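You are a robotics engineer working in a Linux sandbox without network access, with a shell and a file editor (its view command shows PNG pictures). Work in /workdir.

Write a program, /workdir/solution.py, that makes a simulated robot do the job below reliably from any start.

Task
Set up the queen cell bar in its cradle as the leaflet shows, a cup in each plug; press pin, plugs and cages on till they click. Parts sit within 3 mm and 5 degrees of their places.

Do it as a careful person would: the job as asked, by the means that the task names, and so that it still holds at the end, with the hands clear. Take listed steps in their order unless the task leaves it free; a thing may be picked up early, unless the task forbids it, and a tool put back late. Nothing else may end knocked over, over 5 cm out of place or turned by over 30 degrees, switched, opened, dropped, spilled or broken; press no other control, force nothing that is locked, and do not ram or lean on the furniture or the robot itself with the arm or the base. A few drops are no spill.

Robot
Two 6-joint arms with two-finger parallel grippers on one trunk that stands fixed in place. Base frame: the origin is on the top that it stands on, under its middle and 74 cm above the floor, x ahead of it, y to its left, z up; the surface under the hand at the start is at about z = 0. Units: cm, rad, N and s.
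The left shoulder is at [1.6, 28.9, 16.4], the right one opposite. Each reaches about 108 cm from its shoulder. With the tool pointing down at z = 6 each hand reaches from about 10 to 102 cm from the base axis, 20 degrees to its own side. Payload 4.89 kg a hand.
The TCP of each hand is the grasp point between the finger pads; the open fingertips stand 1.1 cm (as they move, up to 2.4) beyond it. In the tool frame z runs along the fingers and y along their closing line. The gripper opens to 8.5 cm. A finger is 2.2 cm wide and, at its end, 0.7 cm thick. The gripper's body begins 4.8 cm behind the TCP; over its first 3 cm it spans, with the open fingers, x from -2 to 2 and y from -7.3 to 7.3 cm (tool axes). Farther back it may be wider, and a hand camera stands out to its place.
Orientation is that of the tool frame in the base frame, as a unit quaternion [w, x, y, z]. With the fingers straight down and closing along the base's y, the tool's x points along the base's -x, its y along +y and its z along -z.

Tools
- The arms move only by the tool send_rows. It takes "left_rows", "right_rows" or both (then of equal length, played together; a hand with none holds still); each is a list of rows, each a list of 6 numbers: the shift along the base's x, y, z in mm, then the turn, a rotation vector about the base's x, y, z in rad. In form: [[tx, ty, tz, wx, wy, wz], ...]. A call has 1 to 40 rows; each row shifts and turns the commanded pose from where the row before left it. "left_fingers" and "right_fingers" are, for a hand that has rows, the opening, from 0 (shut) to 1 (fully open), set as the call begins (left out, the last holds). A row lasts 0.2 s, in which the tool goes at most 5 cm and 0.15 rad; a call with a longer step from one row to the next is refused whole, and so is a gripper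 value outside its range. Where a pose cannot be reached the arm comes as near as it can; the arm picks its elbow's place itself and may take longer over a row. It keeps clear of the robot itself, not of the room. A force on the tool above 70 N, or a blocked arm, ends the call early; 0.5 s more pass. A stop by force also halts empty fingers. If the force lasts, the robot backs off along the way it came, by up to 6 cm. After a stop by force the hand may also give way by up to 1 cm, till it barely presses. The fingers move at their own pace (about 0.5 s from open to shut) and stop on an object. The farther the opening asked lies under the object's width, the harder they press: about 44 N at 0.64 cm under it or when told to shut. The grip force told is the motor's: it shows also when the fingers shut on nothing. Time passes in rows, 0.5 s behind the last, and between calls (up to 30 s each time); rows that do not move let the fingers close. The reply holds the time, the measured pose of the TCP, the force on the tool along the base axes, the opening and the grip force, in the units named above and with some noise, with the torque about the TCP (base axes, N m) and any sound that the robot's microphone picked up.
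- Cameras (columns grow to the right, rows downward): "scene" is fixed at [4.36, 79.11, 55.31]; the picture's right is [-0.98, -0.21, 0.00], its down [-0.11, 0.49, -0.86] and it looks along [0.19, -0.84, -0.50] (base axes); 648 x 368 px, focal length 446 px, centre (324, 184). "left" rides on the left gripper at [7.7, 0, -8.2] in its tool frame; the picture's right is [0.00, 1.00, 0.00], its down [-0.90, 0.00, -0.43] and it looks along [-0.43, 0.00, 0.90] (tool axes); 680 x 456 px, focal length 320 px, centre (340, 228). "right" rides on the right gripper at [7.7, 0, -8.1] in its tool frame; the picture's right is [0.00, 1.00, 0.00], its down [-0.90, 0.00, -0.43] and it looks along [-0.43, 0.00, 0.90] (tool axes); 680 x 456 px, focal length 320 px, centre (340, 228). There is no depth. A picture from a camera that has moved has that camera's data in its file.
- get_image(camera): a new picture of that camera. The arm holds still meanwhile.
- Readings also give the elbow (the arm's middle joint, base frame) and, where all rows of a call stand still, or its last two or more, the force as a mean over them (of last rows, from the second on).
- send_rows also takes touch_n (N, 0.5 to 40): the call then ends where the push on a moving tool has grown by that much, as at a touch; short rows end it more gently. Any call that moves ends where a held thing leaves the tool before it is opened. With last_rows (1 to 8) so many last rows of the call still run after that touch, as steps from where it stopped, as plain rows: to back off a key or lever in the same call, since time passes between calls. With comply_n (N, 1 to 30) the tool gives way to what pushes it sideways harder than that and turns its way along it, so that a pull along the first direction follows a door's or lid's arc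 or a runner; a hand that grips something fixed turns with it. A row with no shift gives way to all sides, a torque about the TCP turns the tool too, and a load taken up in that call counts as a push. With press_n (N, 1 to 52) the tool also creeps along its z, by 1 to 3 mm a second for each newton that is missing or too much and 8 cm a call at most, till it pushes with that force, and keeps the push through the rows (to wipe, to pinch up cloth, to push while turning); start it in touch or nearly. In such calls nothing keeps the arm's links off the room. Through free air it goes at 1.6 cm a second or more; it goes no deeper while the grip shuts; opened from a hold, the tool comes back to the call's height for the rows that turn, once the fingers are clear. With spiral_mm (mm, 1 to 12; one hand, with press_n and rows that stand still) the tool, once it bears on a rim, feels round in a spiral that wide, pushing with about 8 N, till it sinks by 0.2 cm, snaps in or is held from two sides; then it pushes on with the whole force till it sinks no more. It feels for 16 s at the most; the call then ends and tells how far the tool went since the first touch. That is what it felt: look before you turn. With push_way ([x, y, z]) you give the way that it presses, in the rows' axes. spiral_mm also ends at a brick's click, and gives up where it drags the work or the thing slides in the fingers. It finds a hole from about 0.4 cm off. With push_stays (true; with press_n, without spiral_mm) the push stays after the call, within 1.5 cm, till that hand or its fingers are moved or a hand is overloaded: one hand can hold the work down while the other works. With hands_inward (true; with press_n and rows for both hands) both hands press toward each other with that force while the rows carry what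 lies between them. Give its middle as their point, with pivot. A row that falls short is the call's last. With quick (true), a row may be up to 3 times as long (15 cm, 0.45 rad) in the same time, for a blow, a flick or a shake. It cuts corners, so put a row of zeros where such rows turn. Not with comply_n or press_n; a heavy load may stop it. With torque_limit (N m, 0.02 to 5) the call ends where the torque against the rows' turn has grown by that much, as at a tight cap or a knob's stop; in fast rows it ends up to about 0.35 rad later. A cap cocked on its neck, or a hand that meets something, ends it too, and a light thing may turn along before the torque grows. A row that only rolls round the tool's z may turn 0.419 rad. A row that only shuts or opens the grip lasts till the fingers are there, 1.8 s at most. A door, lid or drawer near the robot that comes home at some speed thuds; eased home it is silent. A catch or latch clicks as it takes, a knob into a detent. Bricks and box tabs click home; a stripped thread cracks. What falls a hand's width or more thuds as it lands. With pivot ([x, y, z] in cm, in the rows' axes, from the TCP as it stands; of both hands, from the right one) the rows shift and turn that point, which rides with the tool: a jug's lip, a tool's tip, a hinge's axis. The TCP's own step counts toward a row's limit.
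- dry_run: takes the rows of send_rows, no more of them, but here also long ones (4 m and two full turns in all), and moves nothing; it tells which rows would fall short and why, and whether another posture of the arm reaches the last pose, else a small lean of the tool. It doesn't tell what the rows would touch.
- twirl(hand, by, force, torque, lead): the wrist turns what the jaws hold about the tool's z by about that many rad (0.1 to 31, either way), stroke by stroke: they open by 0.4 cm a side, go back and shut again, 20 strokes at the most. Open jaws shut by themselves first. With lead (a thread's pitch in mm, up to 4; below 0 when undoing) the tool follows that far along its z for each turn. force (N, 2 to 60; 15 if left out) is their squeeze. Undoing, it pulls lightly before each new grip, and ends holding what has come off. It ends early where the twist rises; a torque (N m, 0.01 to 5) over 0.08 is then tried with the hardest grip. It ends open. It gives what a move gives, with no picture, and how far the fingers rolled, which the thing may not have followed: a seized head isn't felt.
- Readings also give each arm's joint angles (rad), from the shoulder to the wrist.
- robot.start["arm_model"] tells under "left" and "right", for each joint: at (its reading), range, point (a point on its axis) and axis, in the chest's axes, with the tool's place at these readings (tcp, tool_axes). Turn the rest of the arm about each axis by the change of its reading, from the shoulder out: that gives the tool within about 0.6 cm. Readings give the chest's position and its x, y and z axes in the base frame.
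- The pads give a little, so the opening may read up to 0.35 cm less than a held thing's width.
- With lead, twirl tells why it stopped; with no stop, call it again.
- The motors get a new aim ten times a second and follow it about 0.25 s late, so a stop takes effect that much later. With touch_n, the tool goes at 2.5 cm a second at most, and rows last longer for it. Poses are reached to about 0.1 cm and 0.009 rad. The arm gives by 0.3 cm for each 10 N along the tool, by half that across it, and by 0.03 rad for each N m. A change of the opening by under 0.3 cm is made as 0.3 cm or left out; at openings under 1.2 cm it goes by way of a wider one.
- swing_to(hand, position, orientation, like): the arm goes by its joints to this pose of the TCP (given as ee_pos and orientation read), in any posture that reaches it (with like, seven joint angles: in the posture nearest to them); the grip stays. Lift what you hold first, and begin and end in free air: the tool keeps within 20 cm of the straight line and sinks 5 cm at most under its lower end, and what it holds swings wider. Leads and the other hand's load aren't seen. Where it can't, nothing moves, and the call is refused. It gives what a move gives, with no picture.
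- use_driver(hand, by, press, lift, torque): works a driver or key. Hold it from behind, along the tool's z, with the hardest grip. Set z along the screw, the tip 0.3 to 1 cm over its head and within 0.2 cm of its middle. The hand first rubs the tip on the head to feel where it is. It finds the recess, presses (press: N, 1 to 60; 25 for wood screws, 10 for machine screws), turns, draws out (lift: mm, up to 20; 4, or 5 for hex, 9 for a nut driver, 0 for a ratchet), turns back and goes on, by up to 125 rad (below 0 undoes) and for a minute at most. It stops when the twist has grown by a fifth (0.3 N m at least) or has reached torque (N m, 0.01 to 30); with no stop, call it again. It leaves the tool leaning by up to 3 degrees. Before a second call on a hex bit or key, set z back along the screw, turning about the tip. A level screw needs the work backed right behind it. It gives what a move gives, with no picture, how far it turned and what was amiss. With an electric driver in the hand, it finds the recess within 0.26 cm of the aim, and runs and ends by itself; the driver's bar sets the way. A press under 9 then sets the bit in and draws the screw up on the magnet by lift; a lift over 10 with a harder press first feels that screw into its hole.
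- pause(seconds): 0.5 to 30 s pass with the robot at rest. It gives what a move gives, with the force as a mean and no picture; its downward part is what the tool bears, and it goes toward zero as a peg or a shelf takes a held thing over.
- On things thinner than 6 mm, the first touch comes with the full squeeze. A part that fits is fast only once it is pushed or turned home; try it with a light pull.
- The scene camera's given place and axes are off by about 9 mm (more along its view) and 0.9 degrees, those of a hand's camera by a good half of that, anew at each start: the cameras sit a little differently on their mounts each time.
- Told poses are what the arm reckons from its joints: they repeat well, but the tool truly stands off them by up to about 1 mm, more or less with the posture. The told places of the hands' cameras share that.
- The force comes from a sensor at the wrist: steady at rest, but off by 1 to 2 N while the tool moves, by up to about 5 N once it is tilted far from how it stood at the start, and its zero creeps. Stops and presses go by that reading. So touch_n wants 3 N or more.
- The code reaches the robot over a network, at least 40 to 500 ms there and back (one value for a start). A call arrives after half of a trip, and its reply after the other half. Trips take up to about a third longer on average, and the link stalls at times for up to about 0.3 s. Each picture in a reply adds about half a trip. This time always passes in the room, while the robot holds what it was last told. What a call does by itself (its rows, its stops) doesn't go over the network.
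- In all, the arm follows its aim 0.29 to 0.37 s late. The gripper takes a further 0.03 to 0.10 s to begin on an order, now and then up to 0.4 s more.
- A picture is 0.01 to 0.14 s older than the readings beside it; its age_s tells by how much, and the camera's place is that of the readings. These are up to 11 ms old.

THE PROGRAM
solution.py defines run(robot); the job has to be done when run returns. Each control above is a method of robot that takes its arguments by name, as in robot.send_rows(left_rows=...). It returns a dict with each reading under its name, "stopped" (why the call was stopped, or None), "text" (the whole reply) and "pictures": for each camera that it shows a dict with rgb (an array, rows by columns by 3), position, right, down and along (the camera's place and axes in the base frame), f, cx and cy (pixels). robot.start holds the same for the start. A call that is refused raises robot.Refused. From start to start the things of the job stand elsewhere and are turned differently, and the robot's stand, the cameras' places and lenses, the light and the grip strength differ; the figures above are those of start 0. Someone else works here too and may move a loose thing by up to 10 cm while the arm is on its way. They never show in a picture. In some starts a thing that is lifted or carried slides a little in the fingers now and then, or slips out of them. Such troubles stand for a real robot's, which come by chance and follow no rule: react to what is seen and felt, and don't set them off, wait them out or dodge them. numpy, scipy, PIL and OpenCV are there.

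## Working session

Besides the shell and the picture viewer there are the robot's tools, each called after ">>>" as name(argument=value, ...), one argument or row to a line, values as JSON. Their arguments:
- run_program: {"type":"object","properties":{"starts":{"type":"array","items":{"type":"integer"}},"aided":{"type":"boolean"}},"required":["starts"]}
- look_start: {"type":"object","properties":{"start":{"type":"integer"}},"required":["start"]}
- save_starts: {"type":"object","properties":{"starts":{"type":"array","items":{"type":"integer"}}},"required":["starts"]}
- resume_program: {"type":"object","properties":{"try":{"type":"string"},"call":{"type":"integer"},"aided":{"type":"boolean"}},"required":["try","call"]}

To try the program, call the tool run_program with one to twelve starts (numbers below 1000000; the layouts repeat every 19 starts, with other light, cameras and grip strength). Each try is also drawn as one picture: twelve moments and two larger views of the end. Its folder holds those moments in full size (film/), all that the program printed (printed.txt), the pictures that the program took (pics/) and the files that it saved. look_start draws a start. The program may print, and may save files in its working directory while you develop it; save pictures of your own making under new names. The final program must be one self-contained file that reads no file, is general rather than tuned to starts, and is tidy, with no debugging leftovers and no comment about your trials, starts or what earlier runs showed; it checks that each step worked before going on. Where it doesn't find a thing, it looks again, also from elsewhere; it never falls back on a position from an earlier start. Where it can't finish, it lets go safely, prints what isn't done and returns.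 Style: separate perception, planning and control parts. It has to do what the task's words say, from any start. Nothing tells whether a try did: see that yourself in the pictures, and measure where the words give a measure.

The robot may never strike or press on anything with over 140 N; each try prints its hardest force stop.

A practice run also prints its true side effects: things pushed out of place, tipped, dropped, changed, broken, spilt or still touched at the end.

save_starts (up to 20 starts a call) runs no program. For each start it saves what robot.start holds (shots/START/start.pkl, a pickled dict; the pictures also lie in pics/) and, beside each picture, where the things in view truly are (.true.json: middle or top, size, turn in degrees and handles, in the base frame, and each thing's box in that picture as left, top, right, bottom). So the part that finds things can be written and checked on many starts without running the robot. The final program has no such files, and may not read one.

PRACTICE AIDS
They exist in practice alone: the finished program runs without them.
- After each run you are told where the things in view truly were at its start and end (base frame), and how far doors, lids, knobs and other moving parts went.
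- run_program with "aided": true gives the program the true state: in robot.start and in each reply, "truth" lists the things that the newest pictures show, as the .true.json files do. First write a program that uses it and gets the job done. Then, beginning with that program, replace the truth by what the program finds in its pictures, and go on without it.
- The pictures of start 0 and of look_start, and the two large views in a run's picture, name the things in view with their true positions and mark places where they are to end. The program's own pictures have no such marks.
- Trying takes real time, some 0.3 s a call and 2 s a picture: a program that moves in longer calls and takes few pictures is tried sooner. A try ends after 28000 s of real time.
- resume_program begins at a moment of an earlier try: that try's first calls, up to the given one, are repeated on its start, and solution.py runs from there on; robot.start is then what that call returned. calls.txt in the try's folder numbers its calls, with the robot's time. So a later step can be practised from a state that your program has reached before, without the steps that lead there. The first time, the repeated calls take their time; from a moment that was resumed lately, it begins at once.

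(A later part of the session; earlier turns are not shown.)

>>> run_program(
  starts=[62,42,71,72,73,74,75,76,77,78,79,80],
)

```text
start 62: the program ran to its end; ended at 1118 s after 551 calls; force stops 0; side effects: none; picture: runs/030_start62/film.png
truly, at the start (base frame, cm): cell bar middle [23.5, 5.4, 0.9], turned 79.0 degrees; cell cup middle [41.5, 5.1, 0.9], turned -69.0 degrees; cell cup middle [13.8, 21.1, 0.9], turned 59.0 degrees; cell cup middle [15.7, 27.4, 0.9], turned 10.0 degrees; cell cup middle [17.4, 16.1, 0.9], turned -94.0 degrees; cup plug middle [43.6, 31.0, 1.1], turned 52.0 degrees; queen cage middle [31.8, -34.2, 1.5], turned -110.0 degrees; cup plug middle [26.2, 31.0, 1.1], turned -150.0 degrees; queen cage middle [19.8, -17.3, 1.5], turned -5.0 degrees; cup plug middle [47.2, 22.5, 1.1], turned -116.0 degrees; cup plug middle [14.9, 3.6, 1.1], turned 111.0 degrees; queen cage middle [38.2, -25.1, 1.5], turned 18.0 degrees; year pin middle [18.1, -28.7, 0.8], turned 107.0 degrees; leaflet middle [57.6, -3.1, 13.3], turned -98.0 degrees
truly, at the end (base frame, cm): cell bar middle [32.5, -5.0, 3.5], turned 90.0 degrees; cell cup middle [32.5, 4.5, 6.2], turned 82.0 degrees; cell cup middle [32.6, -8.5, 6.2], turned -124.0 degrees; cup plug middle [32.5, -8.5, 4.8], turned 66.0 degrees; queen cage middle [32.5, -1.5, 7.2], turned 59.0 degrees; cup plug middle [32.5, 4.5, 4.8], turned -90.0 degrees; queen cage middle [32.5, -14.5, 7.2], turned -62.0 degrees; queen cage middle [32.5, 4.5, 7.2], turned 105.0 degrees; queen cage middle [32.5, -8.5, 7.2], turned 59.0 degrees; year pin middle [32.5, -5.0, 3.8], turned 148.0 degrees
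The cell bar is set up.

start 42: the program ran to its end; ended at 961 s after 513 calls; force stops 0; side effects: none; picture: runs/030_start42/film.png
truly, at the start (base frame, cm): cell bar middle [22.6, -12.1, 0.9], turned 62.0 degrees; cell cup middle [55.7, 19.1, 0.9], turned 100.0 degrees; cell cup middle [16.6, 8.1, 0.9], turned -32.0 degrees; cell cup middle [21.8, 34.0, 0.9], turned 35.0 degrees; cell cup middle [32.9, 31.1, 0.9], turned 75.0 degrees; cup plug middle [24.7, 5.6, 1.1], turned -41.0 degrees; queen cage middle [44.3, -16.1, 1.5], turned 60.0 degrees; cup plug middle [30.2, 9.2, 1.1], turned 129.0 degrees; queen cage middle [31.1, -44.3, 1.5], turned 159.0 degrees; cup plug middle [38.0, 25.7, 1.1], turned 116.0 degrees; queen cage middle [43.1, -28.8, 1.5], turned 12.0 degrees; cup plug middle [23.4, 15.5, 1.1], turned -111.0 degrees; queen cage middle [45.5, -38.7, 1.5], turned 172.0 degrees; year pin middle [24.9, -32.8, 0.8], turned -72.0 degrees; leaflet middle [63.9, -19.5, 13.3], turned -96.0 degrees; top bar middle [49.9, 50.5, 0.9], turned -90.0 degrees
truly, at the end (base frame, cm): cell bar middle [37.5, -10.0, 3.5], turned 90.0 degrees; cell cup middle [37.5, -6.5, 6.2], turned -32.0 degrees; cell cup middle [37.5, -0.5, 6.2], turned 19.0 degrees; queen cage middle [37.5, -13.5, 7.2], turned 31.0 degrees; cup plug middle [37.5, -6.5, 4.8], turned 84.0 degrees; queen cage middle [37.5, -0.5, 7.2], turned 61.0 degrees; cup plug middle [37.5, -0.5, 4.8], turned 71.0 degrees; queen cage middle [37.5, -6.5, 7.2], turned -179.0 degrees; queen cage middle [37.5, -19.5, 7.2], turned -61.0 degrees; year pin middle [37.5, -10.0, 3.8], turned 89.0 degrees
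The cell bar is set up.

start 71: the program ran to its end; ended at 915 s after 495 calls; force stops 0; side effects: none; picture: runs/030_start71/film.png
truly, at the start (base frame, cm): cell bar middle [18.7, -0.7, 0.9], turned -119.0 degrees; cell cup middle [43.0, 8.6, 0.9], turned -72.0 degrees; cell cup middle [42.0, 14.9, 0.9], turned 114.0 degrees; cup plug middle [45.4, 39.0, 1.1], turned 158.0 degrees; queen cage middle [41.5, -21.7, 1.5], turned 102.0 degrees; cup plug middle [32.6, 21.4, 1.1], turned -91.0 degrees; cup plug middle [27.1, 24.6, 1.1], turned -15.0 degrees; queen cage middle [46.2, -10.2, 1.5], turned -134.0 degrees; queen cage middle [42.5, -34.7, 1.5], turned -177.0 degrees; year pin middle [24.9, -22.6, 0.8], turned 170.0 degrees; leaflet middle [62.5, -9.4, 13.3], turned -91.0 degrees; top bar middle [44.9, 55.5, 0.9], turned -90.0 degrees
truly, at the end (base frame, cm): cell bar middle [32.5, -5.0, 3.5], turned -90.0 degrees; cell cup middle [32.5, 4.5, 6.2], turned -82.0 degrees; queen cage middle [32.5, -1.5, 7.2], turned 74.0 degrees; cup plug middle [32.5, -1.5, 4.8], turned -136.0 degrees; queen cage middle [32.5, -8.5, 7.2], turned 29.0 degrees; cup plug middle [32.5, -8.5, 4.8], turned -76.0 degrees; queen cage middle [32.5, -14.5, 7.2], turned 43.0 degrees; cup plug middle [32.5, 4.5, 4.8], turned -115.0 degrees; queen cage middle [32.5, 4.5, 7.2], turned 58.0 degrees; year pin middle [32.5, -5.0, 3.8], turned -77.0 degrees
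While seating a plug: the fingers shut to 1.27 cm on what should be 2.10 cm wide.
The cell bar is set up.

start 72: the program ran to its end; ended at 772 s after 463 calls; force stops 0; side effects: none; picture: runs/030_start72/film.png
truly, at the start (base frame, cm): cell bar middle [16.9, 13.2, 0.9], turned -101.0 degrees; cell cup middle [47.0, 8.6, 0.9], turned -22.0 degrees; cell cup middle [48.8, 4.4, 0.9], turned 61.0 degrees; cup plug middle [25.1, 35.7, 1.1], turned -170.0 degrees; queen cage middle [47.9, -28.6, 1.5], turned 103.0 degrees; cup plug middle [30.3, 12.8, 1.1], turned 76.0 degrees; queen cage middle [26.5, -18.9, 1.5], turned -16.0 degrees; cup plug middle [16.6, 32.0, 1.1], turned 61.0 degrees; queen cage middle [26.4, 2.3, 1.5], turned 47.0 degrees; cup plug middle [33.6, 22.2, 1.1], turned 171.0 degrees; queen cage middle [46.0, -7.6, 1.5], turned -85.0 degrees; year pin middle [27.4, -30.6, 0.8], turned 9.0 degrees; leaflet middle [65.1, -11.6, 13.3], turned -85.0 degrees; top bar middle [49.9, 60.5, 0.9], turned -90.0 degrees; top bar middle [44.6, 60.5, 0.9], turned -90.0 degrees
truly, at the end (base frame, cm): cell bar middle [37.5, 0.0, 3.5], turned -90.0 degrees; cell cup middle [37.5, 9.5, 6.2], turned -62.0 degrees; cell cup middle [37.5, 3.5, 6.2], turned -22.0 degrees; cell cup middle [37.6, -3.5, 6.2], turned 61.0 degrees; cell cup middle [37.6, -9.5, 6.2], turned -43.0 degrees; cup plug middle [37.5, 3.5, 4.8], turned -79.0 degrees; queen cage middle [37.5, -3.5, 7.2], turned 44.0 degrees; cup plug middle [37.5, -3.5, 4.8], turned 122.0 degrees; queen cage middle [37.5, 3.5, 7.2], turned 45.0 degrees; cup plug middle [37.5, 9.5, 4.8], turned 122.0 degrees; queen cage middle [37.5, 9.5, 7.2], turned 29.0 degrees; cup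 plug middle [37.5, -9.5, 4.8], turned 111.0 degrees; queen cage middle [37.5, -9.5, 7.2], turned 46.0 degrees; year pin middle [37.5, 0.0, 3.8], turned -55.0 degrees
The cell bar is set up.

start 73: the program ran to its end; ended at 813 s after 511 calls; force stops 0; side effects: none; picture: runs/030_start73/film.png
truly, at the start (base frame, cm): cell bar middle [16.9, 5.5, 0.9], turned -114.0 degrees; cell cup middle [47.7, 4.6, 0.9], turned -45.0 degrees; cell cup middle [51.1, 30.1, 0.9], turned 148.0 degrees; cup plug middle [38.4, 9.0, 1.1], turned -104.0 degrees; queen cage middle [45.8, -32.1, 1.5], turned -79.0 degrees; cup plug middle [35.1, 22.2, 1.1], turned 77.0 degrees; queen cage middle [22.7, -33.6, 1.5], turned -15.0 degrees; cup plug middle [42.9, 4.3, 1.1], turned 161.0 degrees; queen cage middle [49.7, -47.3, 1.5], turned 64.0 degrees; cup plug middle [24.9, -21.2, 1.1], turned 54.0 degrees; queen cage middle [46.5, -13.8, 1.5], turned 94.0 degrees; year pin middle [32.2, -26.8, 0.8], turned 92.0 degrees; leaflet middle [64.5, -7.0, 13.3], turned -96.0 degrees; top bar middle [49.9, 50.5, 0.9], turned -90.0 degrees; top bar middle [44.6, 50.5, 0.9], turned -90.0 degrees; top bar middle [39.3, 50.5, 0.9], turned -90.0 degrees
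truly, at the end (base frame, cm): cell bar middle [37.5, -10.0, 3.5], turned -90.0 degrees; cell cup middle [37.5, -19.5, 6.2], turned 102.0 degrees; queen cage middle [37.5, -6.5, 7.2], turned 46.0 degrees; queen cage middle [37.5, -13.5, 7.2], turned 31.0 degrees; queen cage middle [37.5, -0.5, 7.2], turned 28.0 degrees; queen cage middle [37.5, -19.5, 7.2], turned 44.0 degrees; year pin middle [37.5, -10.0, 3.8], turned 76.0 degrees
While seating a cage: it lies otherwise than planned for.
The cell bar is set up.

start 74: the program ran to its end; ended at 847 s after 524 calls; force stops 0; side effects: none; picture: runs/030_start74/film.png
truly, at the start (base frame, cm): cell bar middle [16.6, -16.3, 0.9], turned 34.0 degrees; cell cup middle [34.8, 3.7, 0.9], turned 74.0 degrees; cell cup middle [58.9, 9.7, 0.9], turned 46.0 degrees; cup plug middle [48.7, 8.4, 1.1], turned -104.0 degrees; queen cage middle [28.6, -68.7, 1.5], turned -156.0 degrees; cup plug middle [35.3, 23.2, 1.1], turned 5.0 degrees; queen cage middle [38.4, -51.7, 1.5], turned 14.0 degrees; cup plug middle [29.5, 10.5, 1.1], turned -26.0 degrees; queen cage middle [46.6, -17.0, 1.5], turned 109.0 degrees; cup plug middle [47.3, -24.7, 1.1], turned 138.0 degrees; queen cage middle [45.8, -38.1, 1.5], turned 46.0 degrees; year pin middle [47.4, -47.2, 0.8], turned 103.0 degrees; leaflet middle [64.5, -19.8, 13.3], turned -91.0 degrees
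truly, at the end (base frame, cm): cell bar middle [37.5, -20.0, 3.5], turned 90.0 degrees; queen cage middle [37.5, -23.5, 7.2], turned 46.0 degrees; queen cage middle [37.5, -16.5, 7.2], turned 44.0 degrees; cup plug middle [37.5, -23.5, 4.8], turned 4.0 degrees; queen cage middle [37.5, -29.5, 7.2], turned 43.0 degrees; queen cage middle [37.5, -10.5, 7.2], turned 59.0 degrees; year pin middle [37.5, -20.0, 3.8], turned -91.0 degrees
While seating a plug: the fingers shut to 1.28 cm on what should be 2.10 cm wide.
The cell bar is set up.

start 75: the program ran to its end; ended at 805 s after 477 calls; force stops 0; side effects: none; picture: runs/030_start75/film.png
truly, at the start (base frame, cm): cell bar middle [32.3, 12.7, 0.9], turned 80.0 degrees; cell cup middle [22.2, 10.8, 0.9], turned -159.0 degrees; cell cup middle [47.3, 15.5, 0.9], turned 45.0 degrees; cell cup middle [28.8, -11.6, 0.9], turned -152.0 degrees; cell cup middle [44.5, -10.8, 0.9], turned -37.0 degrees; cup plug middle [57.6, 30.7, 1.1], turned 104.0 degrees; queen cage middle [48.6, -25.7, 1.5], turned 14.0 degrees; cup plug middle [47.2, 1.8, 1.1], turned -87.0 degrees; queen cage middle [37.8, -30.0, 1.5], turned -30.0 degrees; cup plug middle [23.0, -3.6, 1.1], turned -35.0 degrees; queen cage middle [50.7, -35.6, 1.5], turned 84.0 degrees; cup plug middle [16.0, 33.6, 1.1], turned -36.0 degrees; queen cage middle [37.6, -39.5, 1.5], turned -44.0 degrees; year pin middle [57.9, -32.9, 0.8], turned 43.0 degrees; leaflet middle [66.6, -1.8, 13.3], turned -93.0 degrees
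truly, at the end (base frame, cm): cell bar middle [37.5, -10.0, 3.5], turned 90.0 degrees; cell cup middle [37.5, -13.5, 6.2], turned 30.0 degrees; cell cup middle [37.5, -6.5, 6.2], turned -152.0 degrees; cell cup middle [37.6, -0.5, 6.2], turned -22.0 degrees; queen cage middle [37.5, -0.5, 7.2], turned 94.0 degrees; cup plug middle [37.5, -13.5, 4.8], turned -42.0 degrees; queen cage middle [37.5, -6.5, 7.2], turned 32.0 degrees; queen cage middle [37.5, -19.5, 7.2], turned 28.0 degrees; cup plug middle [37.5, -0.5, 4.8], turned 35.0 degrees; queen cage middle [37.5, -13.5, 7.2], turned 44.0 degrees; year pin middle [37.5, -10.0, 3.8], turned 77.0 degrees
The cell bar is set up.

start 76: the program ran to its end; ended at 704 s after 447 calls; force stops 0; side effects: none; picture: runs/030_start76/film.png
truly, at the start (base frame, cm): cell bar middle [21.9, -23.5, 0.9], turned 77.0 degrees; cell cup middle [48.3, 0.6, 0.9], turned -151.0 degrees; cell cup middle [47.1, 9.3, 0.9], turned 25.0 degrees; cup plug middle [17.1, 4.7, 1.1], turned 133.0 degrees; queen cage middle [51.1, -25.8, 1.5], turned -92.0 degrees; cup plug middle [29.3, 35.8, 1.1], turned -63.0 degrees; queen cage middle [32.6, -23.8, 1.5], turned -165.0 degrees; cup plug middle [15.9, 31.4, 1.1], turned 176.0 degrees; queen cage middle [58.0, -29.9, 1.5], turned -69.0 degrees; cup plug middle [43.4, 16.0, 1.1], turned -178.0 degrees; leaflet middle [65.7, -0.8, 13.3], turned -85.0 degrees
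truly, at the end (base frame, cm): cell bar middle [37.5, 0.0, 3.5], turned 90.0 degrees; cell cup middle [37.5, -9.6, 6.2], turned -167.0 degrees; cell cup middle [37.5, -3.5, 6.2], turned 7.0 degrees; cell cup middle [37.6, 3.5, 6.2], turned -86.0 degrees; cell cup middle [37.5, 9.4, 6.2], turned 108.0 degrees; cup plug middle [37.5, -9.5, 4.8], turned 134.0 degrees; queen cage middle [37.5, -3.5, 7.2], turned 46.0 degrees; cup plug middle [37.5, -3.5, 4.8], turned -139.0 degrees; queen cage middle [37.5, 9.5, 7.2], turned 45.0 degrees; cup plug middle [37.5, 9.5, 4.8], turned -154.0 degrees; queen cage middle [37.5, -9.5, 7.2], turned 29.0 degrees; cup plug middle [37.5, 3.5, 4.8], turned 109.0 degrees; queen cage middle [37.5, 3.5, 7.2], turned -179.0 degrees; year pin middle [37.5, 0.0, 3.8], turned -90.0 degrees
The cell bar is set up.

start 77: the program ran to its end; ended at 849 s after 511 calls; force stops 0; side effects: none; picture: runs/030_start77/film.png
truly, at the start (base frame, cm): cell bar middle [12.4, -19.2, 0.9], turned -163.0 degrees; cell cup middle [35.3, 13.5, 0.9], turned -173.0 degrees; cell cup middle [34.5, 21.2, 0.9], turned 53.0 degrees; cup plug middle [47.2, 19.4, 1.1], turned -22.0 degrees; queen cage middle [46.9, -44.6, 1.5], turned 159.0 degrees; cup plug middle [31.7, -13.8, 1.1], turned 36.0 degrees; queen cage middle [19.0, -30.2, 1.5], turned 70.0 degrees; cup plug middle [47.3, -2.1, 1.1], turned -142.0 degrees; queen cage middle [48.9, -57.2, 1.5], turned -11.0 degrees; cup plug middle [46.8, -28.5, 1.1], turned -84.0 degrees; queen cage middle [33.6, -38.4, 1.5], turned -19.0 degrees; leaflet middle [66.0, -15.2, 13.3], turned -86.0 degrees
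truly, at the end (base frame, cm): cell bar middle [37.5, -20.0, 3.5], turned 90.0 degrees; cell cup middle [37.5, -29.5, 6.2], turned 59.0 degrees; cup plug middle [37.5, -29.5, 4.8], turned -69.0 degrees; queen cage middle [37.5, -23.5, 7.2], turned 62.0 degrees; queen cage middle [37.5, -29.5, 7.2], turned 44.0 degrees; cup plug middle [37.5, -23.5, 4.8], turned 173.0 degrees; queen cage middle [37.5, -16.5, 7.2], turned 44.0 degrees; queen cage middle [37.5, -10.5, 7.2], turned 49.0 degrees; year pin middle [37.5, -20.0, 3.8], turned 45.0 degrees
While seating a cup: it is not where it was seen.
The cell bar is set up.

start 78: the program ran to its end; ended at 791 s after 501 calls; force stops 0; side effects: none; picture: runs/030_start78/film.png
truly, at the start (base frame, cm): cell bar middle [29.5, -9.6, 0.9], turned -96.0 degrees; cell cup middle [50.7, 26.0, 0.9], turned 65.0 degrees; cup plug middle [26.0, 16.7, 1.1], turned 78.0 degrees; queen cage middle [23.8, -30.8, 1.5], turned 42.0 degrees; cup plug middle [25.6, 21.7, 1.1], turned -88.0 degrees; queen cage middle [18.8, -12.6, 1.5], turned 46.0 degrees; cup plug middle [20.6, -2.3, 1.1], turned 69.0 degrees; cup plug middle [45.3, 29.2, 1.1], turned -167.0 degrees; queen cage middle [43.0, -4.2, 1.5], turned 94.0 degrees; year pin middle [37.3, -39.1, 0.8], turned -56.0 degrees; leaflet middle [65.4, -2.3, 13.3], turned -91.0 degrees
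truly, at the end (base frame, cm): cell bar middle [37.5, -5.0, 3.5], turned -90.0 degrees; cell cup middle [37.5, -14.5, 6.2], turned 135.0 degrees; cell cup middle [37.5, 4.5, 6.2], turned 174.0 degrees; cell cup middle [37.5, -1.5, 6.2], turned -37.0 degrees; cell cup middle [37.5, -8.5, 6.2], turned 20.0 degrees; cup plug middle [37.5, -8.5, 4.8], turned 32.0 degrees; queen cage middle [37.5, -14.5, 7.2], turned 44.0 degrees; cup plug middle [37.5, 4.5, 4.8], turned -69.0 degrees; queen cage middle [37.5, -8.5, 7.2], turned 164.0 degrees; cup plug middle [37.5, -1.5, 4.8], turned 53.0 degrees; queen cage middle [37.5, -1.5, 7.2], turned 165.0 degrees; cup plug middle [37.5, -14.5, 4.8], turned 133.0 degrees; queen cage middle [37.5, 4.5, 7.2], turned 18.0 degrees; year pin middle [37.5, -5.0, 3.8], turned -89.0 degrees
While seating a plug: the fingers shut to 1.27 cm on what should be 2.10 cm wide.
The cell bar is set up.

start 79: the program ran to its end; ended at 777 s after 491 calls; force stops 0; side effects: none; picture: runs/030_start79/film.png
truly, at the start (base frame, cm): cell bar middle [43.5, -24.4, 0.9], turned -90.0 degrees; cell cup middle [42.9, 27.3, 0.9], turned 112.0 degrees; cup plug middle [2.7, 12.4, 1.1], turned 78.0 degrees; queen cage middle [33.0, -30.6, 1.5], turned 57.0 degrees; cup plug middle [52.0, 37.5, 1.1], turned -162.0 degrees; queen cage middle [10.4, -10.6, 1.5], turned -150.0 degrees; cup plug middle [29.2, 25.5, 1.1], turned 119.0 degrees; queen cage middle [35.3, -48.1, 1.5], turned 115.0 degrees; cup plug middle [43.9, -3.6, 1.1], turned 8.0 degrees; queen cage middle [19.3, -25.8, 1.5], turned 83.0 degrees; year pin middle [25.8, -6.4, 0.8], turned 173.0 degrees; leaflet middle [58.5, -8.9, 13.3], turned -87.0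 degrees
truly, at the end (base frame, cm): cell bar middle [32.5, -5.0, 3.5], turned -90.0 degrees; cell cup middle [32.6, -14.5, 6.2], turned 67.0 degrees; queen cage middle [32.5, -8.5, 7.2], turned 47.0 degrees; cup plug middle [32.5, -14.5, 4.8], turned 123.0 degrees; queen cage middle [32.5, 4.5, 7.2], turned 82.0 degrees; queen cage middle [32.5, -1.5, 7.2], turned 28.0 degrees; cup plug middle [32.5, -8.5, 4.8], turned -41.0 degrees; queen cage middle [32.5, -14.5, 7.2], turned 46.0 degrees; year pin middle [32.5, -5.0, 3.8], turned -74.0 degrees
The cell bar is set up.

start 80: the program ran to its end; ended at 815 s after 489 calls; force stops 0; side effects: none; picture: runs/030_start80/film.png
truly, at the start (base frame, cm): cell bar middle [22.6, -12.1, 0.9], turned 62.0 degrees; cell cup middle [55.7, 19.1, 0.9], turned 100.0 degrees; cup plug middle [24.7, 5.6, 1.1], turned -41.0 degrees; queen cage middle [44.3, -16.1, 1.5], turned 60.0 degrees; cup plug middle [30.2, 9.2, 1.1], turned 129.0 degrees; queen cage middle [31.1, -44.3, 1.5], turned 159.0 degrees; cup plug middle [38.0, 25.7, 1.1], turned 116.0 degrees; queen cage middle [43.1, -28.8, 1.5], turned 12.0 degrees; cup plug middle [23.4, 15.5, 1.1], turned -111.0 degrees; queen cage middle [45.5, -38.7, 1.5], turned 172.0 degrees; year pin middle [24.9, -32.8, 0.8], turned -72.0 degrees; leaflet middle [63.9, -19.5, 13.3], turned -96.0 degrees; top bar middle [49.9, 50.5, 0.9], turned -90.0 degrees; top bar middle [44.6, 50.5, 0.9], turned -90.0 degrees
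truly, at the end (base frame, cm): cell bar middle [37.5, -10.0, 3.5], turned 90.0 degrees; cell cup middle [37.5, -0.4, 6.2], turned 18.0 degrees; cell cup middle [37.6, -6.5, 6.2], turned 30.0 degrees; queen cage middle [37.5, -13.5, 7.2], turned 28.0 degrees; cup plug middle [37.5, -6.5, 4.8], turned 85.0 degrees; queen cage middle [37.5, -0.5, 7.2], turned 34.0 degrees; cup plug middle [37.5, -0.5, 4.8], turned 78.0 degrees; queen cage middle [37.5, -6.5, 7.2], turned -167.0 degrees; queen cage middle [37.5, -19.5, 7.2], turned -61.0 degrees; year pin middle [37.5, -10.0, 3.8], turned 91.0 degrees
The cell bar is set up.
```

```bash
cd /workdir && cat st.py | head -60; cat rec.py; grep -l "shut to 1.2" runs/02[5-9]*/printed.txt runs/030*/printed.txt
```

```text
import re,glob,sys,collections
rows=collections.defaultdict(list)
for f in sorted(glob.glob('runs/02[1-9]*/log.txt')+glob.glob('runs/03*/log.txt')):
    L=open(f).read().split('\n'); plan=''
    for i,l in enumerate(L):
        if l.startswith('PLAN'): plan=l
        m=re.match(r'  press_home (\w+) ok=(\w+) h=(\S+) clicked=(\w+)',l)
        if m:
            j=i-1; P=[]
            while 'press_n' in L[j]: P.insert(0,L[j]); j-=1
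            g=re.search(r' w (\S+) (\S+)',L[j]); t=re.search(r'place \[\s*(\S+)\s+(\S+)\]',plan)
            if g: rows[m[1]].append((float(g[2]),float(m[3]),m[4]=='True',len(P),t and t[2],[re.search(r'F \[\S+ \S+ (\S+)\]',p)[1] for p in P],f.split('/')[1]))
for k in sys.argv[1:]:
    r=rows[k]; print(k,len(r))
    by=collections.defaultdict(list)
    for x in r: by[int(x[0]//3*3)].append(x)
    for g in sorted(by): 
        b=by[g]; print(' grip',g,'n',len(b),'clicked',sum(x[2] for x in b),'h min/med/max',min(x[1] for x in b),sorted(x[1] for x in b)[len(b)//2],max(x[1] for x in b),'calls',dict(collections.Counter(x[3] for x in b)))
    for x in r:
        if x[1]<-.45 or (k in('cage','plug') and not x[2]): print('   ',x)
if 'plug' in sys.argv: print(sorted((x[0],x[1],x[5][0]) for x in rows['plug'] if x[0]<24))
# development recorder (never part of the final program)
import pickle,time,sys
np.set_printoptions(suppress=True,linewidth=200,precision=2)
_run=run
def _pk(t): return (getattr(t.shape,'name','leaflet'),t.pose.p,t.pose.R,t.detail)
def run(robot):
    LOG=open('log.txt','w'); REC=open('rec.pkl','wb'); S=dict(n=0,truth=None,job=None,t=0)
    def log(*a): print(*a,file=LOG,flush=True)
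    def rec(**k): pickle.dump(k,REC); REC.flush()
    class Proxy:
        Refused=robot.Refused; start=robot.start
        def send_rows(s,**k):
            r=robot.send_rows(**k); h='left' if 'left_rows' in k else 'right'; S['t']=r['time_s']
            o={a:b for a,b in k.items() if 'rows' not in a}
            if o or r['stopped'] or r.get('heard') or 'leant' in r['text']:
                ex={a:b for a,b in r.items() if 'went' in a or a=='heard' or 'leant' in a or 'reach' in a}
                log('    send',r['time_s'],h,o,'->',r[h+'_ee_pos'],'F',r[h+'_ft_force'],'w',r[h+'_opening'],r[h+'_grasp_force'],ex,(r['stopped'] or '')[:110].replace('the force on the tool changed by as much as was asked; the commanded pose now lies on','TOUCH'))
            return r
        def dry_run(s,**k):
            r=robot.dry_run(**k)
            if 'fall short' in r['text']: log('    DRY refused',r['text'][:300])
            return r
        def get_image(s,**k):
            r=robot.get_image(**k); S['n']+=1; S['truth']=r.get('truth'); S['pic']={a:b for a,b in r['pictures'][k['camera']].items() if a!='rgb'}; return r
    G=globals(); NM={'bar':'cell bar','cup':'cell cup','plug':'cup plug','cage':'queen cage','pin':'year pin'}
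    def true(t):
        T=[x for x in S['truth'] or [] if x['name']==NM[t.shape.name]]
        if not T: return ''
        x=min(T,key=lambda x:np.linalg.norm(x['centre']-t.middle)); return f"err {(t.pose.apply(.9*UP) if t.shape is BAR else t.middle)-x['centre']} true {x['centre']} yaw {x['yaw']} tilt {x['tilt']}"
    def wrapf(obj,name,after=None,before=None):
        d=G if obj is None else None; f=G[name] if obj is None else getattr(obj,name)
        def g(*a,**k):
            if before: before(*a,**k)
            t=time.process_time(); r=f(*a,**k)
            if after: after(r,time.process_time()-t,*a,**k)
            return r
        if obj is None: G[name]=g
        else: setattr(obj,name,g)
    def a_view(v,dt,arm,o):
        v.n=S['n']; rec(kind='view',n=v.n,hand=arm.name,pic=S['pic'],tool=(v.tool.p,v.tool.R),opening=v.opening,spheres=v.robot_spheres,truth=S['truth'],t=S['t'],
            cam=(v.camera.correction.p,v.camera.correction.R,v.camera.lift,v.camera.table_tone))
    wrapf(Arm,'view',a_view)
    for nm in ('locate_resting','locate_held','locate_seated'):
        def a_loc(s,dt,v,t,*a,nm=nm):
            if sys._getframe(2).f_code.co_name in ('likeliest','<listcomp>','<genexpr>'): return
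            log(f'  {nm} #{v.n} {t.shape.name} off {s.offset} sup {s.support:.2f} ev {s.evidence:.2f} st {s.thing.stance} {dt:.1f}s',true(s.thing),'GUESS '+true(t).split('true')[0] if nm=='locate_held' else ''); rec(kind=nm,n=v.n,thing=_pk(t),found=_pk(s.thing),support=s.support,offset=s.offset)
        wrapf(None,nm,a_loc)
    def a_in(r,dt,b,v,*a): rec(kind='bench',n=v.n,fixed=[_pk(t) for t in b.fixed],loose=[_pk(t) for t in b.loose],seated=[_pk(t) for t in b.seated],bare=np.packbits(b.bare),covered=np.packbits(b.covered))
    wrapf(Bench,'take_in',a_in)
    def ang(p): return np.degrees(tool_angles(p.R)).round()[:2]
    def a_plan(w,dt,P,things,seat,arm):
        shape=things[0].shape
        log(f'PLAN t={S["t"]} {shape.name} seat {seat.p} loose {len(P.bench.loose_ones(shape))}/{len(P.bench.loose)} {dt:.1f}s',w and f'{w.arm} {"seat" if w.to_seat else "RELOC"} at {w.thing.middle} st {w.thing.stance} m={w.merit:.2f} g={w.grip.merit:.2f} w={w.grip.width} pick {ang(w.pick.pose@w.grip.tool)} {w.pick.merit:.2f} o={w.pick.opening:.1f} place {ang(w.place.pose@w.grip.tool)} {w.place.merit:.2f} o={w.place.opening:.1f}')
    wrapf(Planner,'next_transfer',a_plan)
    wrapf(None,'calibrate',lambda r,dt,V,c:log('calibrate',len(V),r[0].p,round(np.degrees(r[0].yaw),2),round(r[1],2),'corr',V[0].camera.correction.p,'lift',V[0].camera.lift))
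    wrapf(Arm,'press_home',lambda r,dt,a,home,*x:log(f'  press_home {x[0].name} ok={r} h={a.pose.p[2]-home.p[2]:.2f} clicked={a.clicked} lateral {(a.pose.p-home.p)[:2]}'))
    wrapf(Arm,'press_on',lambda r,dt,a,home,*x:log(f'  press_on h={r:.2f} clicked={a.clicked}'))
    wrapf(Job,'search',before=lambda j,s:log('SEARCH ALL',s.name))
    wrapf(Job,'search_round',lambda r,dt,j,s,p,c,n=5:log('  search_round',s.name,p,c,n,'->',r,'#%d'%S['n'],[f'{t.middle} st {t.stance} {true(t)}' for t in j.bench.loose_ones(s)[-1:]]))
    wrapf(Job,'find_fallen',before=lambda j,s,p:log('FALLEN',s.name,p,'#%d'%S['n']))
    wrapf(Job,'check_bar',lambda r,dt,j:log('check_bar',r,'#%d'%S['n']))
    wrapf(Job,'check_cups',lambda r,dt,j:log('check_cups',len(j.bench.uncovered_cups()),'#%d'%S['n']))
    def a_any(t,dt,V,shape,point,reach,b):
        log(f'  find_anyhow {shape.name} {[v.n for v in V]} {dt:.0f}s',t and f'{t.middle} axis {t.pose.axis} {true(t)}'); rec(kind='anyhow',n=V[-1].n,views=[v.n for v in V],point=point,shape=shape.name,found=t and _pk(t))
    wrapf(None,'find_anyhow',a_any)
    def a_free(s,dt,V,t,o):
        if sys._getframe(2).f_code.co_name=='bar_sightings': log(f'  bar seen {[v.n for v in V]} off {s.offset} sup {s.support:.2f} in={s.is_in(t.pose)} rise {s.thing.cloud[:,2].max()-t.cloud[:,2].max():.2f}',true(s.thing))
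    wrapf(None,'locate_freely',a_free)
    for nm in ('putting_aside','righting','clearing','turning'): wrapf(Planner,nm,lambda w,dt,P,t,*a,nm=nm:log('  '+nm,t.shape.name,t.middle,t.pose.axis,f'{dt:.0f}s',w and f'{w.arm} m={w.merit:.2f} to {w.place.pose.p} {w.place.pose.axis}'))
    wrapf(Job,'survey',lambda r,dt,j:log('survey done',S['t'],sorted(t.shape.name for t in j.bench.loose)))
    init=Setback.__init__
    def sb(s,m): init(s,m); log('SETBACK',S['t'],'#%d'%S['n'],m)
    Setback.__init__=sb
    _run(Proxy()); log('END',S['t'],S['n'],'cpu',round(time.process_time()))
runs/027_start39/printed.txt
runs/027_start41/printed.txt
runs/028_start50/printed.txt
runs/030_start71/printed.txt
runs/030_start74/printed.txt
runs/030_start78/printed.txt
```

```bash
cd /workdir && cat src/a_head.py
```

```text
"""Sets up the queen cell bar: bar into the cradle, then pin, plugs, cups and cages.

Lengths are in cm, angles in rad, forces in N.  The file has five parts:
shapes (what the things and the hand look like), perception (pictures to
poses), planning (grasps and paths that touch nothing), control (the arms)
and the job itself.
"""
import contextlib
import functools
import itertools
from dataclasses import dataclass

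import cv2
import numpy as np
from scipy.spatial import ConvexHull, cKDTree
from scipy.spatial.transform import Rotation

# =============================================================================
# Shapes
# =============================================================================

UP = np.array([0.0, 0.0, 1.0])
TOOL_DOWN = np.diag([-1.0, 1.0, -1.0])
UPRIGHT, LYING, INVERTED = 1, 0, -1  # stances, by the upward share of a thing's axis
LOCKED = 1e-4  # the spread of a fit's parameter that is not to change


def first(results):
    """The first of some results that is not None, or else None."""
    return next(filter(None, results), None)


def turn(vector):
    return Rotation.from_rotvec(vector).as_matrix()


def unit(vector):
    return vector / (np.linalg.norm(vector, axis=-1, keepdims=True) + 1e-12)


def wrap(angle):
    return (angle + np.pi) % (2 * np.pi) - np.pi


def heading(yaw):
    return np.array([np.cos(yaw), np.sin(yaw), 0.0])


def tool_axes(yaw, tilt=0.0, roll=0.0):
    """Tool orientation; a positive tilt raises the camera's side of the hand."""
    return Rotation.from_euler("ZYX", [yaw, tilt, roll]).as_matrix() @ TOOL_DOWN


def tool_angles(axes):
    return Rotation.from_matrix(axes @ TOOL_DOWN).as_euler("ZYX")


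@dataclass(eq=False)
class Pose:
    p: np.ndarray
    R: np.ndarray

    def __matmul__(self, other):
        return Pose(self.p + self.R @ other.p, self.R @ other.R)

    def inverse(self):
        return Pose(-self.R.T @ self.p, self.R.T)

    def apply(self, points):
        return points @ self.R.T + self.p

    def shifted(self, shift):
        return Pose(self.p + shift, self.R)

    def is_near(self, other, distance, angle):
        return np.linalg.norm(self.p - other.p) < distance and np.sum(self.R * other.R) > 1 + 2 * np.cos(angle)

    @property
    def axis(self):
        return self.R[:, 2]

    @property
    def yaw(self):
        return np.arctan2(self.R[1, 0], self.R[0, 0])


def level_pose(x, y, z, yaw=0.0):
    return Pose(np.array([x, y, z], float), turn(UP * yaw))


def axis_pose(foot, axis):
    """Pose of a round part from the middle of its foot and its axis."""
    z = unit(np.asarray(axis, float))
    y = unit(np.cross(UP, z)) if abs(z[2]) < 0.999 else unit(np.cross(z, [1.0, 0.0, 0.0]))
    return Pose(np.asarray(foot, float), np.column_stack([np.cross(y, z), y, z]))


def stacked(poses):
    return np.array([pose.p for pose in poses]), np.array([pose.R for pose in poses])


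def circle(x, radius, z, count):
    """Points and tangents of a level circle."""
    a = (np.arange(count) + 0.5) * 2 * np.pi / count
    c, s = np.cos(a), np.sin(a)
    return np.column_stack([x + radius * c, radius * s, np.full(count, z)]), np.column_stack([-s, c, 0 * c])


def segment(a, b, pitch):
    """Points and tangents of a straight edge, without its ends."""
    a, b = np.array(a, float), np.array(b, float)
    count = int(np.linalg.norm(b - a) / pitch) + 1
    t = 0.05 + 0.9 * (np.arange(count)[:, None] + 0.5) / count
    return a + t * (b - a), np.tile(unit(b - a), (count, 1))


def corners(box):
    return np.array(list(itertools.product(*zip(*box))), float)


class Shape:
    """Boxes (two corners) and upright cylinders (x, radius, from z, to z), with round edges (x, radius, z)."""

    def __init__(self, name, boxes=(), cylinders=(), rings=(), pitch=0.25):
        self.name, self.boxes, self.cylinders, self.pitch = name, boxes, cylinders, pitch
        self.solids = [corners(box) for box in boxes]
        self.solids += [np.vstack([circle(x, r, z, 24)[0] for z in ends]) for x, r, *ends in cylinders]
        self.rims = [segment(a, b, pitch) for box in boxes
                     for a, b in itertools.combinations(corners(box), 2) if np.sum(a != b) == 1]
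        self.rims += [circle(x, r, z, max(12, int(2 * np.pi * r / pitch))) for x, r, z in rings]
        self.cloud = self.surface_points()

    def surface_points(self, pitch=0.35):
        def steps(a, b):
            return np.linspace(a, b, int((b - a) / pitch) + 2)

        points = []
        for lo, hi in self.boxes:
            grid = np.stack(np.meshgrid(*map(steps, lo, hi)), axis=-1).reshape(-1, 3)
            points.append(grid[((grid == hi) | (grid == lo)).any(1)])
        for x, r, *ends in self.cylinders:
            rings = [(r, z) for z in steps(*ends)] + [(q, z) for q in steps(0, r)[:-1] for z in ends]
            points += [circle(x, q, z, int(2 * np.pi * q / pitch) + 2)[0] for q, z in rings]
        return np.vstack(points)

    def hides(self, points, eye):
        """Which points, in the shape's frame, the shape hides from the eye."""
        rays = eye - points
        rays[np.abs(rays) < 1e-9] = 1e-9
        hidden = np.zeros(len(points), bool)
        for lo, hi in self.boxes:
            a, b = (np.add(lo, 0.01) - points) / rays, (np.subtract(hi, 0.01) - points) / rays
            hidden |= np.minimum(a, b).max(1).clip(0) < np.maximum(a, b).min(1)
        square = (rays[:, :2] ** 2).sum(1)
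        for x, r, bottom, top in self.cylinders:
            offset = points[:, :2] - (x, 0)
            middle = -(offset * rays[:, :2]).sum(1) / square
            half = np.sqrt((middle ** 2 - ((offset ** 2).sum(1) - (r - 0.01) ** 2) / square).clip(0))
            a, b = (bottom - 0.001 - points[:, 2]) / rays[:, 2], (top - 0.002 - points[:, 2]) / rays[:, 2]
            enter, leave = np.maximum(np.minimum(a, b), middle - half), np.minimum(np.maximum(a, b), middle + half)
            hidden |= enter.clip(0.002) < leave
        return hidden

    def edges(self, eye):
        """Points and tangents of the edges and outlines that the eye can see."""
        lines = list(self.rims)
        for x, r, bottom, top in self.cylinders:
            bearing = np.arctan2(eye[1], eye[0] - x)
            spread = np.arccos(min(1, r / (np.hypot(eye[0] - x, eye[1]) + 1e-9)))
            for side in (bearing - spread, bearing + spread):
                foot = r * heading(side) + (x, 0, 0)
                lines.append(segment(foot + bottom * UP, foot + top * UP, self.pitch))
        points, tangents = (np.vstack(column) for column in zip(*lines))
        seen = ~self.hides(points, eye)
        return points[seen], tangents[seen]


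class RoundPart(Shape):
    """A small part, round about z, which runs from its foot to its top.

    profile: radius and z of its corners.  mouth: the same for its opening.
    band: from which z to which the fingers take it.  floor: the lowest z for
    a fingertip while it goes home.  home: its foot's height over the bar's
    underside when seated.  hover: how far over that it is clear of all.
    squeeze: how far under its width the fingers are set.  press: the force
    that seats it.  stances: how it can rest on the table, the usual way first.
    leans: further rests, aslant on two rims, that only a fall brings about.
    short: how far over home the fingers leave it, to be pressed on from above.
    traction: the most push, as a share of the grip force, where the fingers could slide far down it.
    """

    def __init__(self, name, colour, profile, mouth, band, floor, home, hover, squeeze, press, clicks, stances,
                 leans=(), short=0.0, traction=np.inf):
        self.profile, self.rests, self.traction = np.array(profile), stances + leans, traction
        self.radius, self.length = max(r for r, _ in profile), profile[-1][1]
        cylinders = [(0, min(a[0], b[0]), a[1], b[1]) for a, b in zip(profile, profile[1:]) if b[1] > a[1]]
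        super().__init__(name, cylinders=cylinders, rings=[(0, *ring) for ring in profile + mouth],
                         pitch=0.18 * self.radius)
        self.colour, self.band, self.floor, self.home, self.hover = colour, band, floor, home, hover
        self.squeeze, self.press, self.clicks, self.stances, self.short = squeeze, press, clicks, stances, short
        self.width = 2 * max(r for r, z in profile if z == band[1])
        self.middle = UP * self.length / 2
        self.is_slender = profile[0][0] < 0.5
        self.spheres = np.array([(0, 0, z, 1.15 * self.radius) for z in np.linspace(
            0.6 * self.radius, self.length - 0.6 * self.radius, round(self.length / self.radius))])

    def resting(self, stance, x, y, yaw=0.0):
        """Its pose on the table, given its middle and the bearing of its top."""
        level = np.sqrt(1 - stance ** 2)
        axis = level * heading(yaw) + stance * UP
        height = ((self.profile - (0, self.length / 2)) @ (level, -stance)).max()
        return axis_pose(np.array([x, y, height]) - axis * self.length / 2, axis)


class Bar(Shape):
    """The cell bar: x along it, z up from its underside."""

    RINGS = (-9.5, -3.5, 3.5, 9.5)
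    TIPPING = {LYING: np.radians(46), INVERTED: np.radians(126)}  # rolls from which it falls on toward upright

    def __init__(self):
        super().__init__("bar", boxes=[((-14.5, -1.25, 0), (14.5, 1.25, 1.0))],
                         cylinders=[(x, 1.25, 1.0, 1.8) for x in self.RINGS],
                         rings=[(x, *ring) for x in self.RINGS for ring in ((1.25, 1.0), (1.25, 1.8), (0.82, 1.8))]
                         + [(0, 0.3, 1.0)], pitch=0.4)
        self.colour, self.width, self.squeeze, self.press, self.clicks = "cream", 2.5, 0.7, 12, False
        self.floor, self.home, self.hover, self.short, self.traction = 0.15, 0.0, 3.0, 0.0, 0.5
        self.stances, self.rests = (UPRIGHT,), (UPRIGHT, LYING, INVERTED)
        self.middle, self.radius, self.length, self.is_slender = 0.5 * UP, 1.25, 1.8, False
        self.spheres = np.array([(x, y, 0.9, 1.0) for x in np.linspace(-13.7, 13.7, 24) for y in (-0.4, 0.4)])

    def rolled(self, roll, x, y, yaw):
        """Its pose when it touches the table rolled about its length, given its middle."""
        axes = turn(UP * yaw) @ turn((roll, 0, 0))
        return Pose((x, y, -(self.cloud @ axes[2]).min()) - axes @ self.middle * (1, 1, 0), axes)

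    def resting(self, stance, x, y, yaw=0.0):
        return self.rolled((1 - stance) * np.pi / 2, x, y, yaw)


class Leaflet:
    """The standing leaflet: x along its lower edge, y toward its reader."""

    def __init__(self):
        profile = np.array([(9.65, 0), (-3.9, 26.5), (-9.65, 0)])
        self.solids = [np.array([(x, y, z) for x in (-21, 21) for y, z in profile])]
        shares = np.linspace(0, 1, 40)[:, None]
        slopes = np.vstack([foot + shares * (profile[1] - foot) for foot in profile[::2]])
        ends = np.vstack([np.linspace(a, b, 20) for a, b in zip(slopes[:40], slopes[40:])])
        self.cloud = np.array([(x, *point) for x in np.linspace(-21, 21, 56) for point in slopes]
                              + [(x, *point) for x in (-21, 21) for point in ends])
        self.faces = ConvexHull(self.solids[0]).equations

    def hides(self, points, eye):
        """Which points lie behind the leaflet or are lost against its print."""
        slopes = (points - eye) @ self.faces[:, :3].T + 1e-9
        cuts = (1.2 - self.faces[:, 3] - self.faces[:, :3] @ eye) / slopes
        return np.where(slopes < 0, cuts, 0).max(1) < np.where(slopes > 0, cuts, np.inf).min(1)


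def cradle_boxes():
    boxes = [((-16.96, -3.78, 0.25), (16.96, 3.78, 1.0)), ((-14.54, -0.99, 1.0), (14.54, 0.99, 2.6))]
    for end in (1, -1):
        spans = [((14.54, -2.16), (15.95, 2.16)), ((12.62, 1.3), (14.54, 2.16)), ((12.62, -2.16), (14.54, -1.3))]
        for (x0, y0), (x1, y1) in spans:
            boxes.append(((min(end * x0, end * x1), y0, 1.0), (max(end * x0, end * x1), y1, 3.43)))
    return boxes


LEAFLET = Leaflet()
CRADLE = Shape("cradle", boxes=cradle_boxes(), pitch=0.6)
RAIL_TOP = 2.6
BAR = Bar()
PIN = RoundPart("pin", "blue", [(0.18, 0), (0.29, 0.12), (0.29, 0.8), (0.79, 0.8), (0.79, 1.9), (0.68, 2.0)], [],
                band=(0.8, 1.9), floor=0.45, home=0.2, hover=3.0, squeeze=1.58, press=17, clicks=True,
                stances=(LYING, INVERTED), short=0.45)
PLUG = RoundPart("plug", "cream",
                 [(0.68, 0), (0.8, 0.12), (0.8, 0.7), (1.05, 0.7), (1.05, 1.55), (0.8, 1.55), (0.8, 2.2)],
                 [(0.5, 2.2)], band=(0.7, 1.55), floor=0.9, home=1.1, hover=3.0, squeeze=0.8, press=25, clicks=True,
                 stances=(UPRIGHT, LYING, INVERTED), leans=(0.41,))
CUP = RoundPart("cup", "brown", [(0.36, 0), (0.47, 0.12), (0.47, 0.62), (0.59, 0.62), (0.59, 1.7)], [(0.43, 1.7)],
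                band=(0.62, 1.7), floor=0.8, home=2.7, hover=3.0, squeeze=0.25, press=6, clicks=False,
                stances=(UPRIGHT, LYING, INVERTED))
CAGE = RoundPart("cage", "orange", [(1.5, 0), (1.5, 1.38), (1.43, 1.38), (1.43, 6.5), (1.43, 7.22)], [(1.3, 0)],
                 band=(1.38, 7.22), floor=3.6, home=1.0, hover=5.5, squeeze=0.7, press=25, clicks=True,
                 stances=(LYING, UPRIGHT, INVERTED), traction=0.5)


@dataclass(eq=False)
class Thing:
    shape: Shape
    pose: Pose
    detail: float = 0.0  # pixels per cm in the picture that the pose is from

    @property
    def stance(self):
        return int(np.sign(self.pose.axis[2])) if abs(self.pose.axis[2]) > 0.7 else LYING

    @property
    def is_usual(self):
        return self.stance == self.shape.stances[0]

    @property
    def is_overturned(self):
        return self.stance == INVERTED or self.shape is BAR and self.stance == LYING

    @property
    def is_on_table(self):
        return self.cloud[:, 2].min() < 0.2

    @property
    def middle(self):
        return self.pose.apply(self.shape.middle)

    @property
    def cloud(self):
        return self.pose.apply(self.shape.cloud)

    @property
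    def spheres(self):
        return np.column_stack([self.pose.apply(self.shape.spheres[:, :3]), self.shape.spheres[:, 3]])

    @property
    def flipped(self):
        return Thing(self.shape, axis_pose(self.pose.apply(2 * self.shape.middle), -self.pose.axis), self.detail)

    def is_like(self, other):
        return (self.shape is other.shape and np.linalg.norm(self.middle - other.middle) < 0.5
                and self.pose.axis @ other.pose.axis > 0.98)

    def overlaps(self, other):
        a, b = self.spheres[:, None], other.spheres
        return (np.linalg.norm(a[..., :3] - b[:, :3], axis=2) < 0.65 * (a[..., 3] + b[:, 3])).any()


def fingertip(opening):
    """How far the fingertips stand beyond the TCP; the fingers swing on parallel links."""
    return np.sqrt(5.7 ** 2 - (0.5 * opening - 0.65) ** 2) - 3.32


PAD_HALF_WIDTH = 1.1
FULL_OPENING = 8.5
CAMERA_MOUNT = Pose(np.array([7.7, 0.0, -8.1]), Rotation.from_euler("zyx", [np.pi / 2, -0.445, 0]).as_matrix())


def hand_spheres(opening):
    """Rows of x, y, z, radius in the tool frame: (the two pads, the rest of the hand)."""
    tip, gap = fingertip(opening), opening / 2
    pads, rest = [], []
    for side in (1, -1):
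        pads += [(x, side * (gap + y), tip, 0.0) for x in (-1.1, 0, 1.1) for y in (0, 0.72)]
        pads += [(x, side * (gap + 0.36), tip - z, 0.37) for x in (-0.75, 0, 0.75) for z in (0.37, 1, 1.7, 2.5, 3.3)]
        pads += [(x, side * (gap + y), tip - z, 0.55)
                 for x in (-0.3, 0.3) for y, z in ((0.7, 1.5), (0.9, 2.4), (1, 3.3))]
        joint, knuckle = np.array([gap + 1.5, tip - 4.8]), np.array([5.8, -7.4])
        for y, z in np.linspace(joint, knuckle, 4):
            rest += [(x, side * y, z, 1.5) for x in (-0.5, 0.5)]
        rest += [(0, side * 2.6, -6.9, 2.2), (0, side * 4.2, -9.2, 2.2)]
    rest += [(0, 0, -6.9, 2.2), (0, 0, -10.6, 4.0), (0, 0, -13.0, 4.2)]
    rest += [(8.4, 0, -9.6, 2.3), (5.3, 0, -11.3, 1.6), (-4.0, 0, -9.4, 1.9), (-4.0, 0, -11.6, 1.9)]
    return np.array(pads), np.array(rest)


def finger_solids(opening):
    """Corners, in the tool frame, of convex solids that cover the fingers and their links."""
    tip, gap = fingertip(opening), opening / 2
    solids = []
    for side in ((1, 1, 1), (1, -1, 1)):
        pad = corners(((-1.15, gap, tip - 3.8), (1.15, gap + 0.75, tip)))
        back = corners(((-0.9, gap + 0.3, tip - 5.6), (0.9, gap + 2.0, tip - 2.6)))
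        joint = corners(((-1.0, gap + 0.6, tip - 5.8), (1.0, gap + 2.3, tip - 4.1)))
        knuckle = corners(((-1.0, 4.8, -8.2), (1.0, 7.0, -6.6)))
        link = corners(((-2.0, 0.6, -8.2), (2.0, 2.4, -7.0)))
        finger = pad[::2], back, pad[1::2] * (0.7, 1, 1) + (0, 0.3, -0.6)
        solids += [np.vstack(parts) * side for parts in ((pad,), finger, (joint, knuckle), (joint, link))]
    return solids


BALL = unit(np.array([v for v in itertools.product((-1, 0, 1), repeat=3) if any(v)], float)) * 1.1
```

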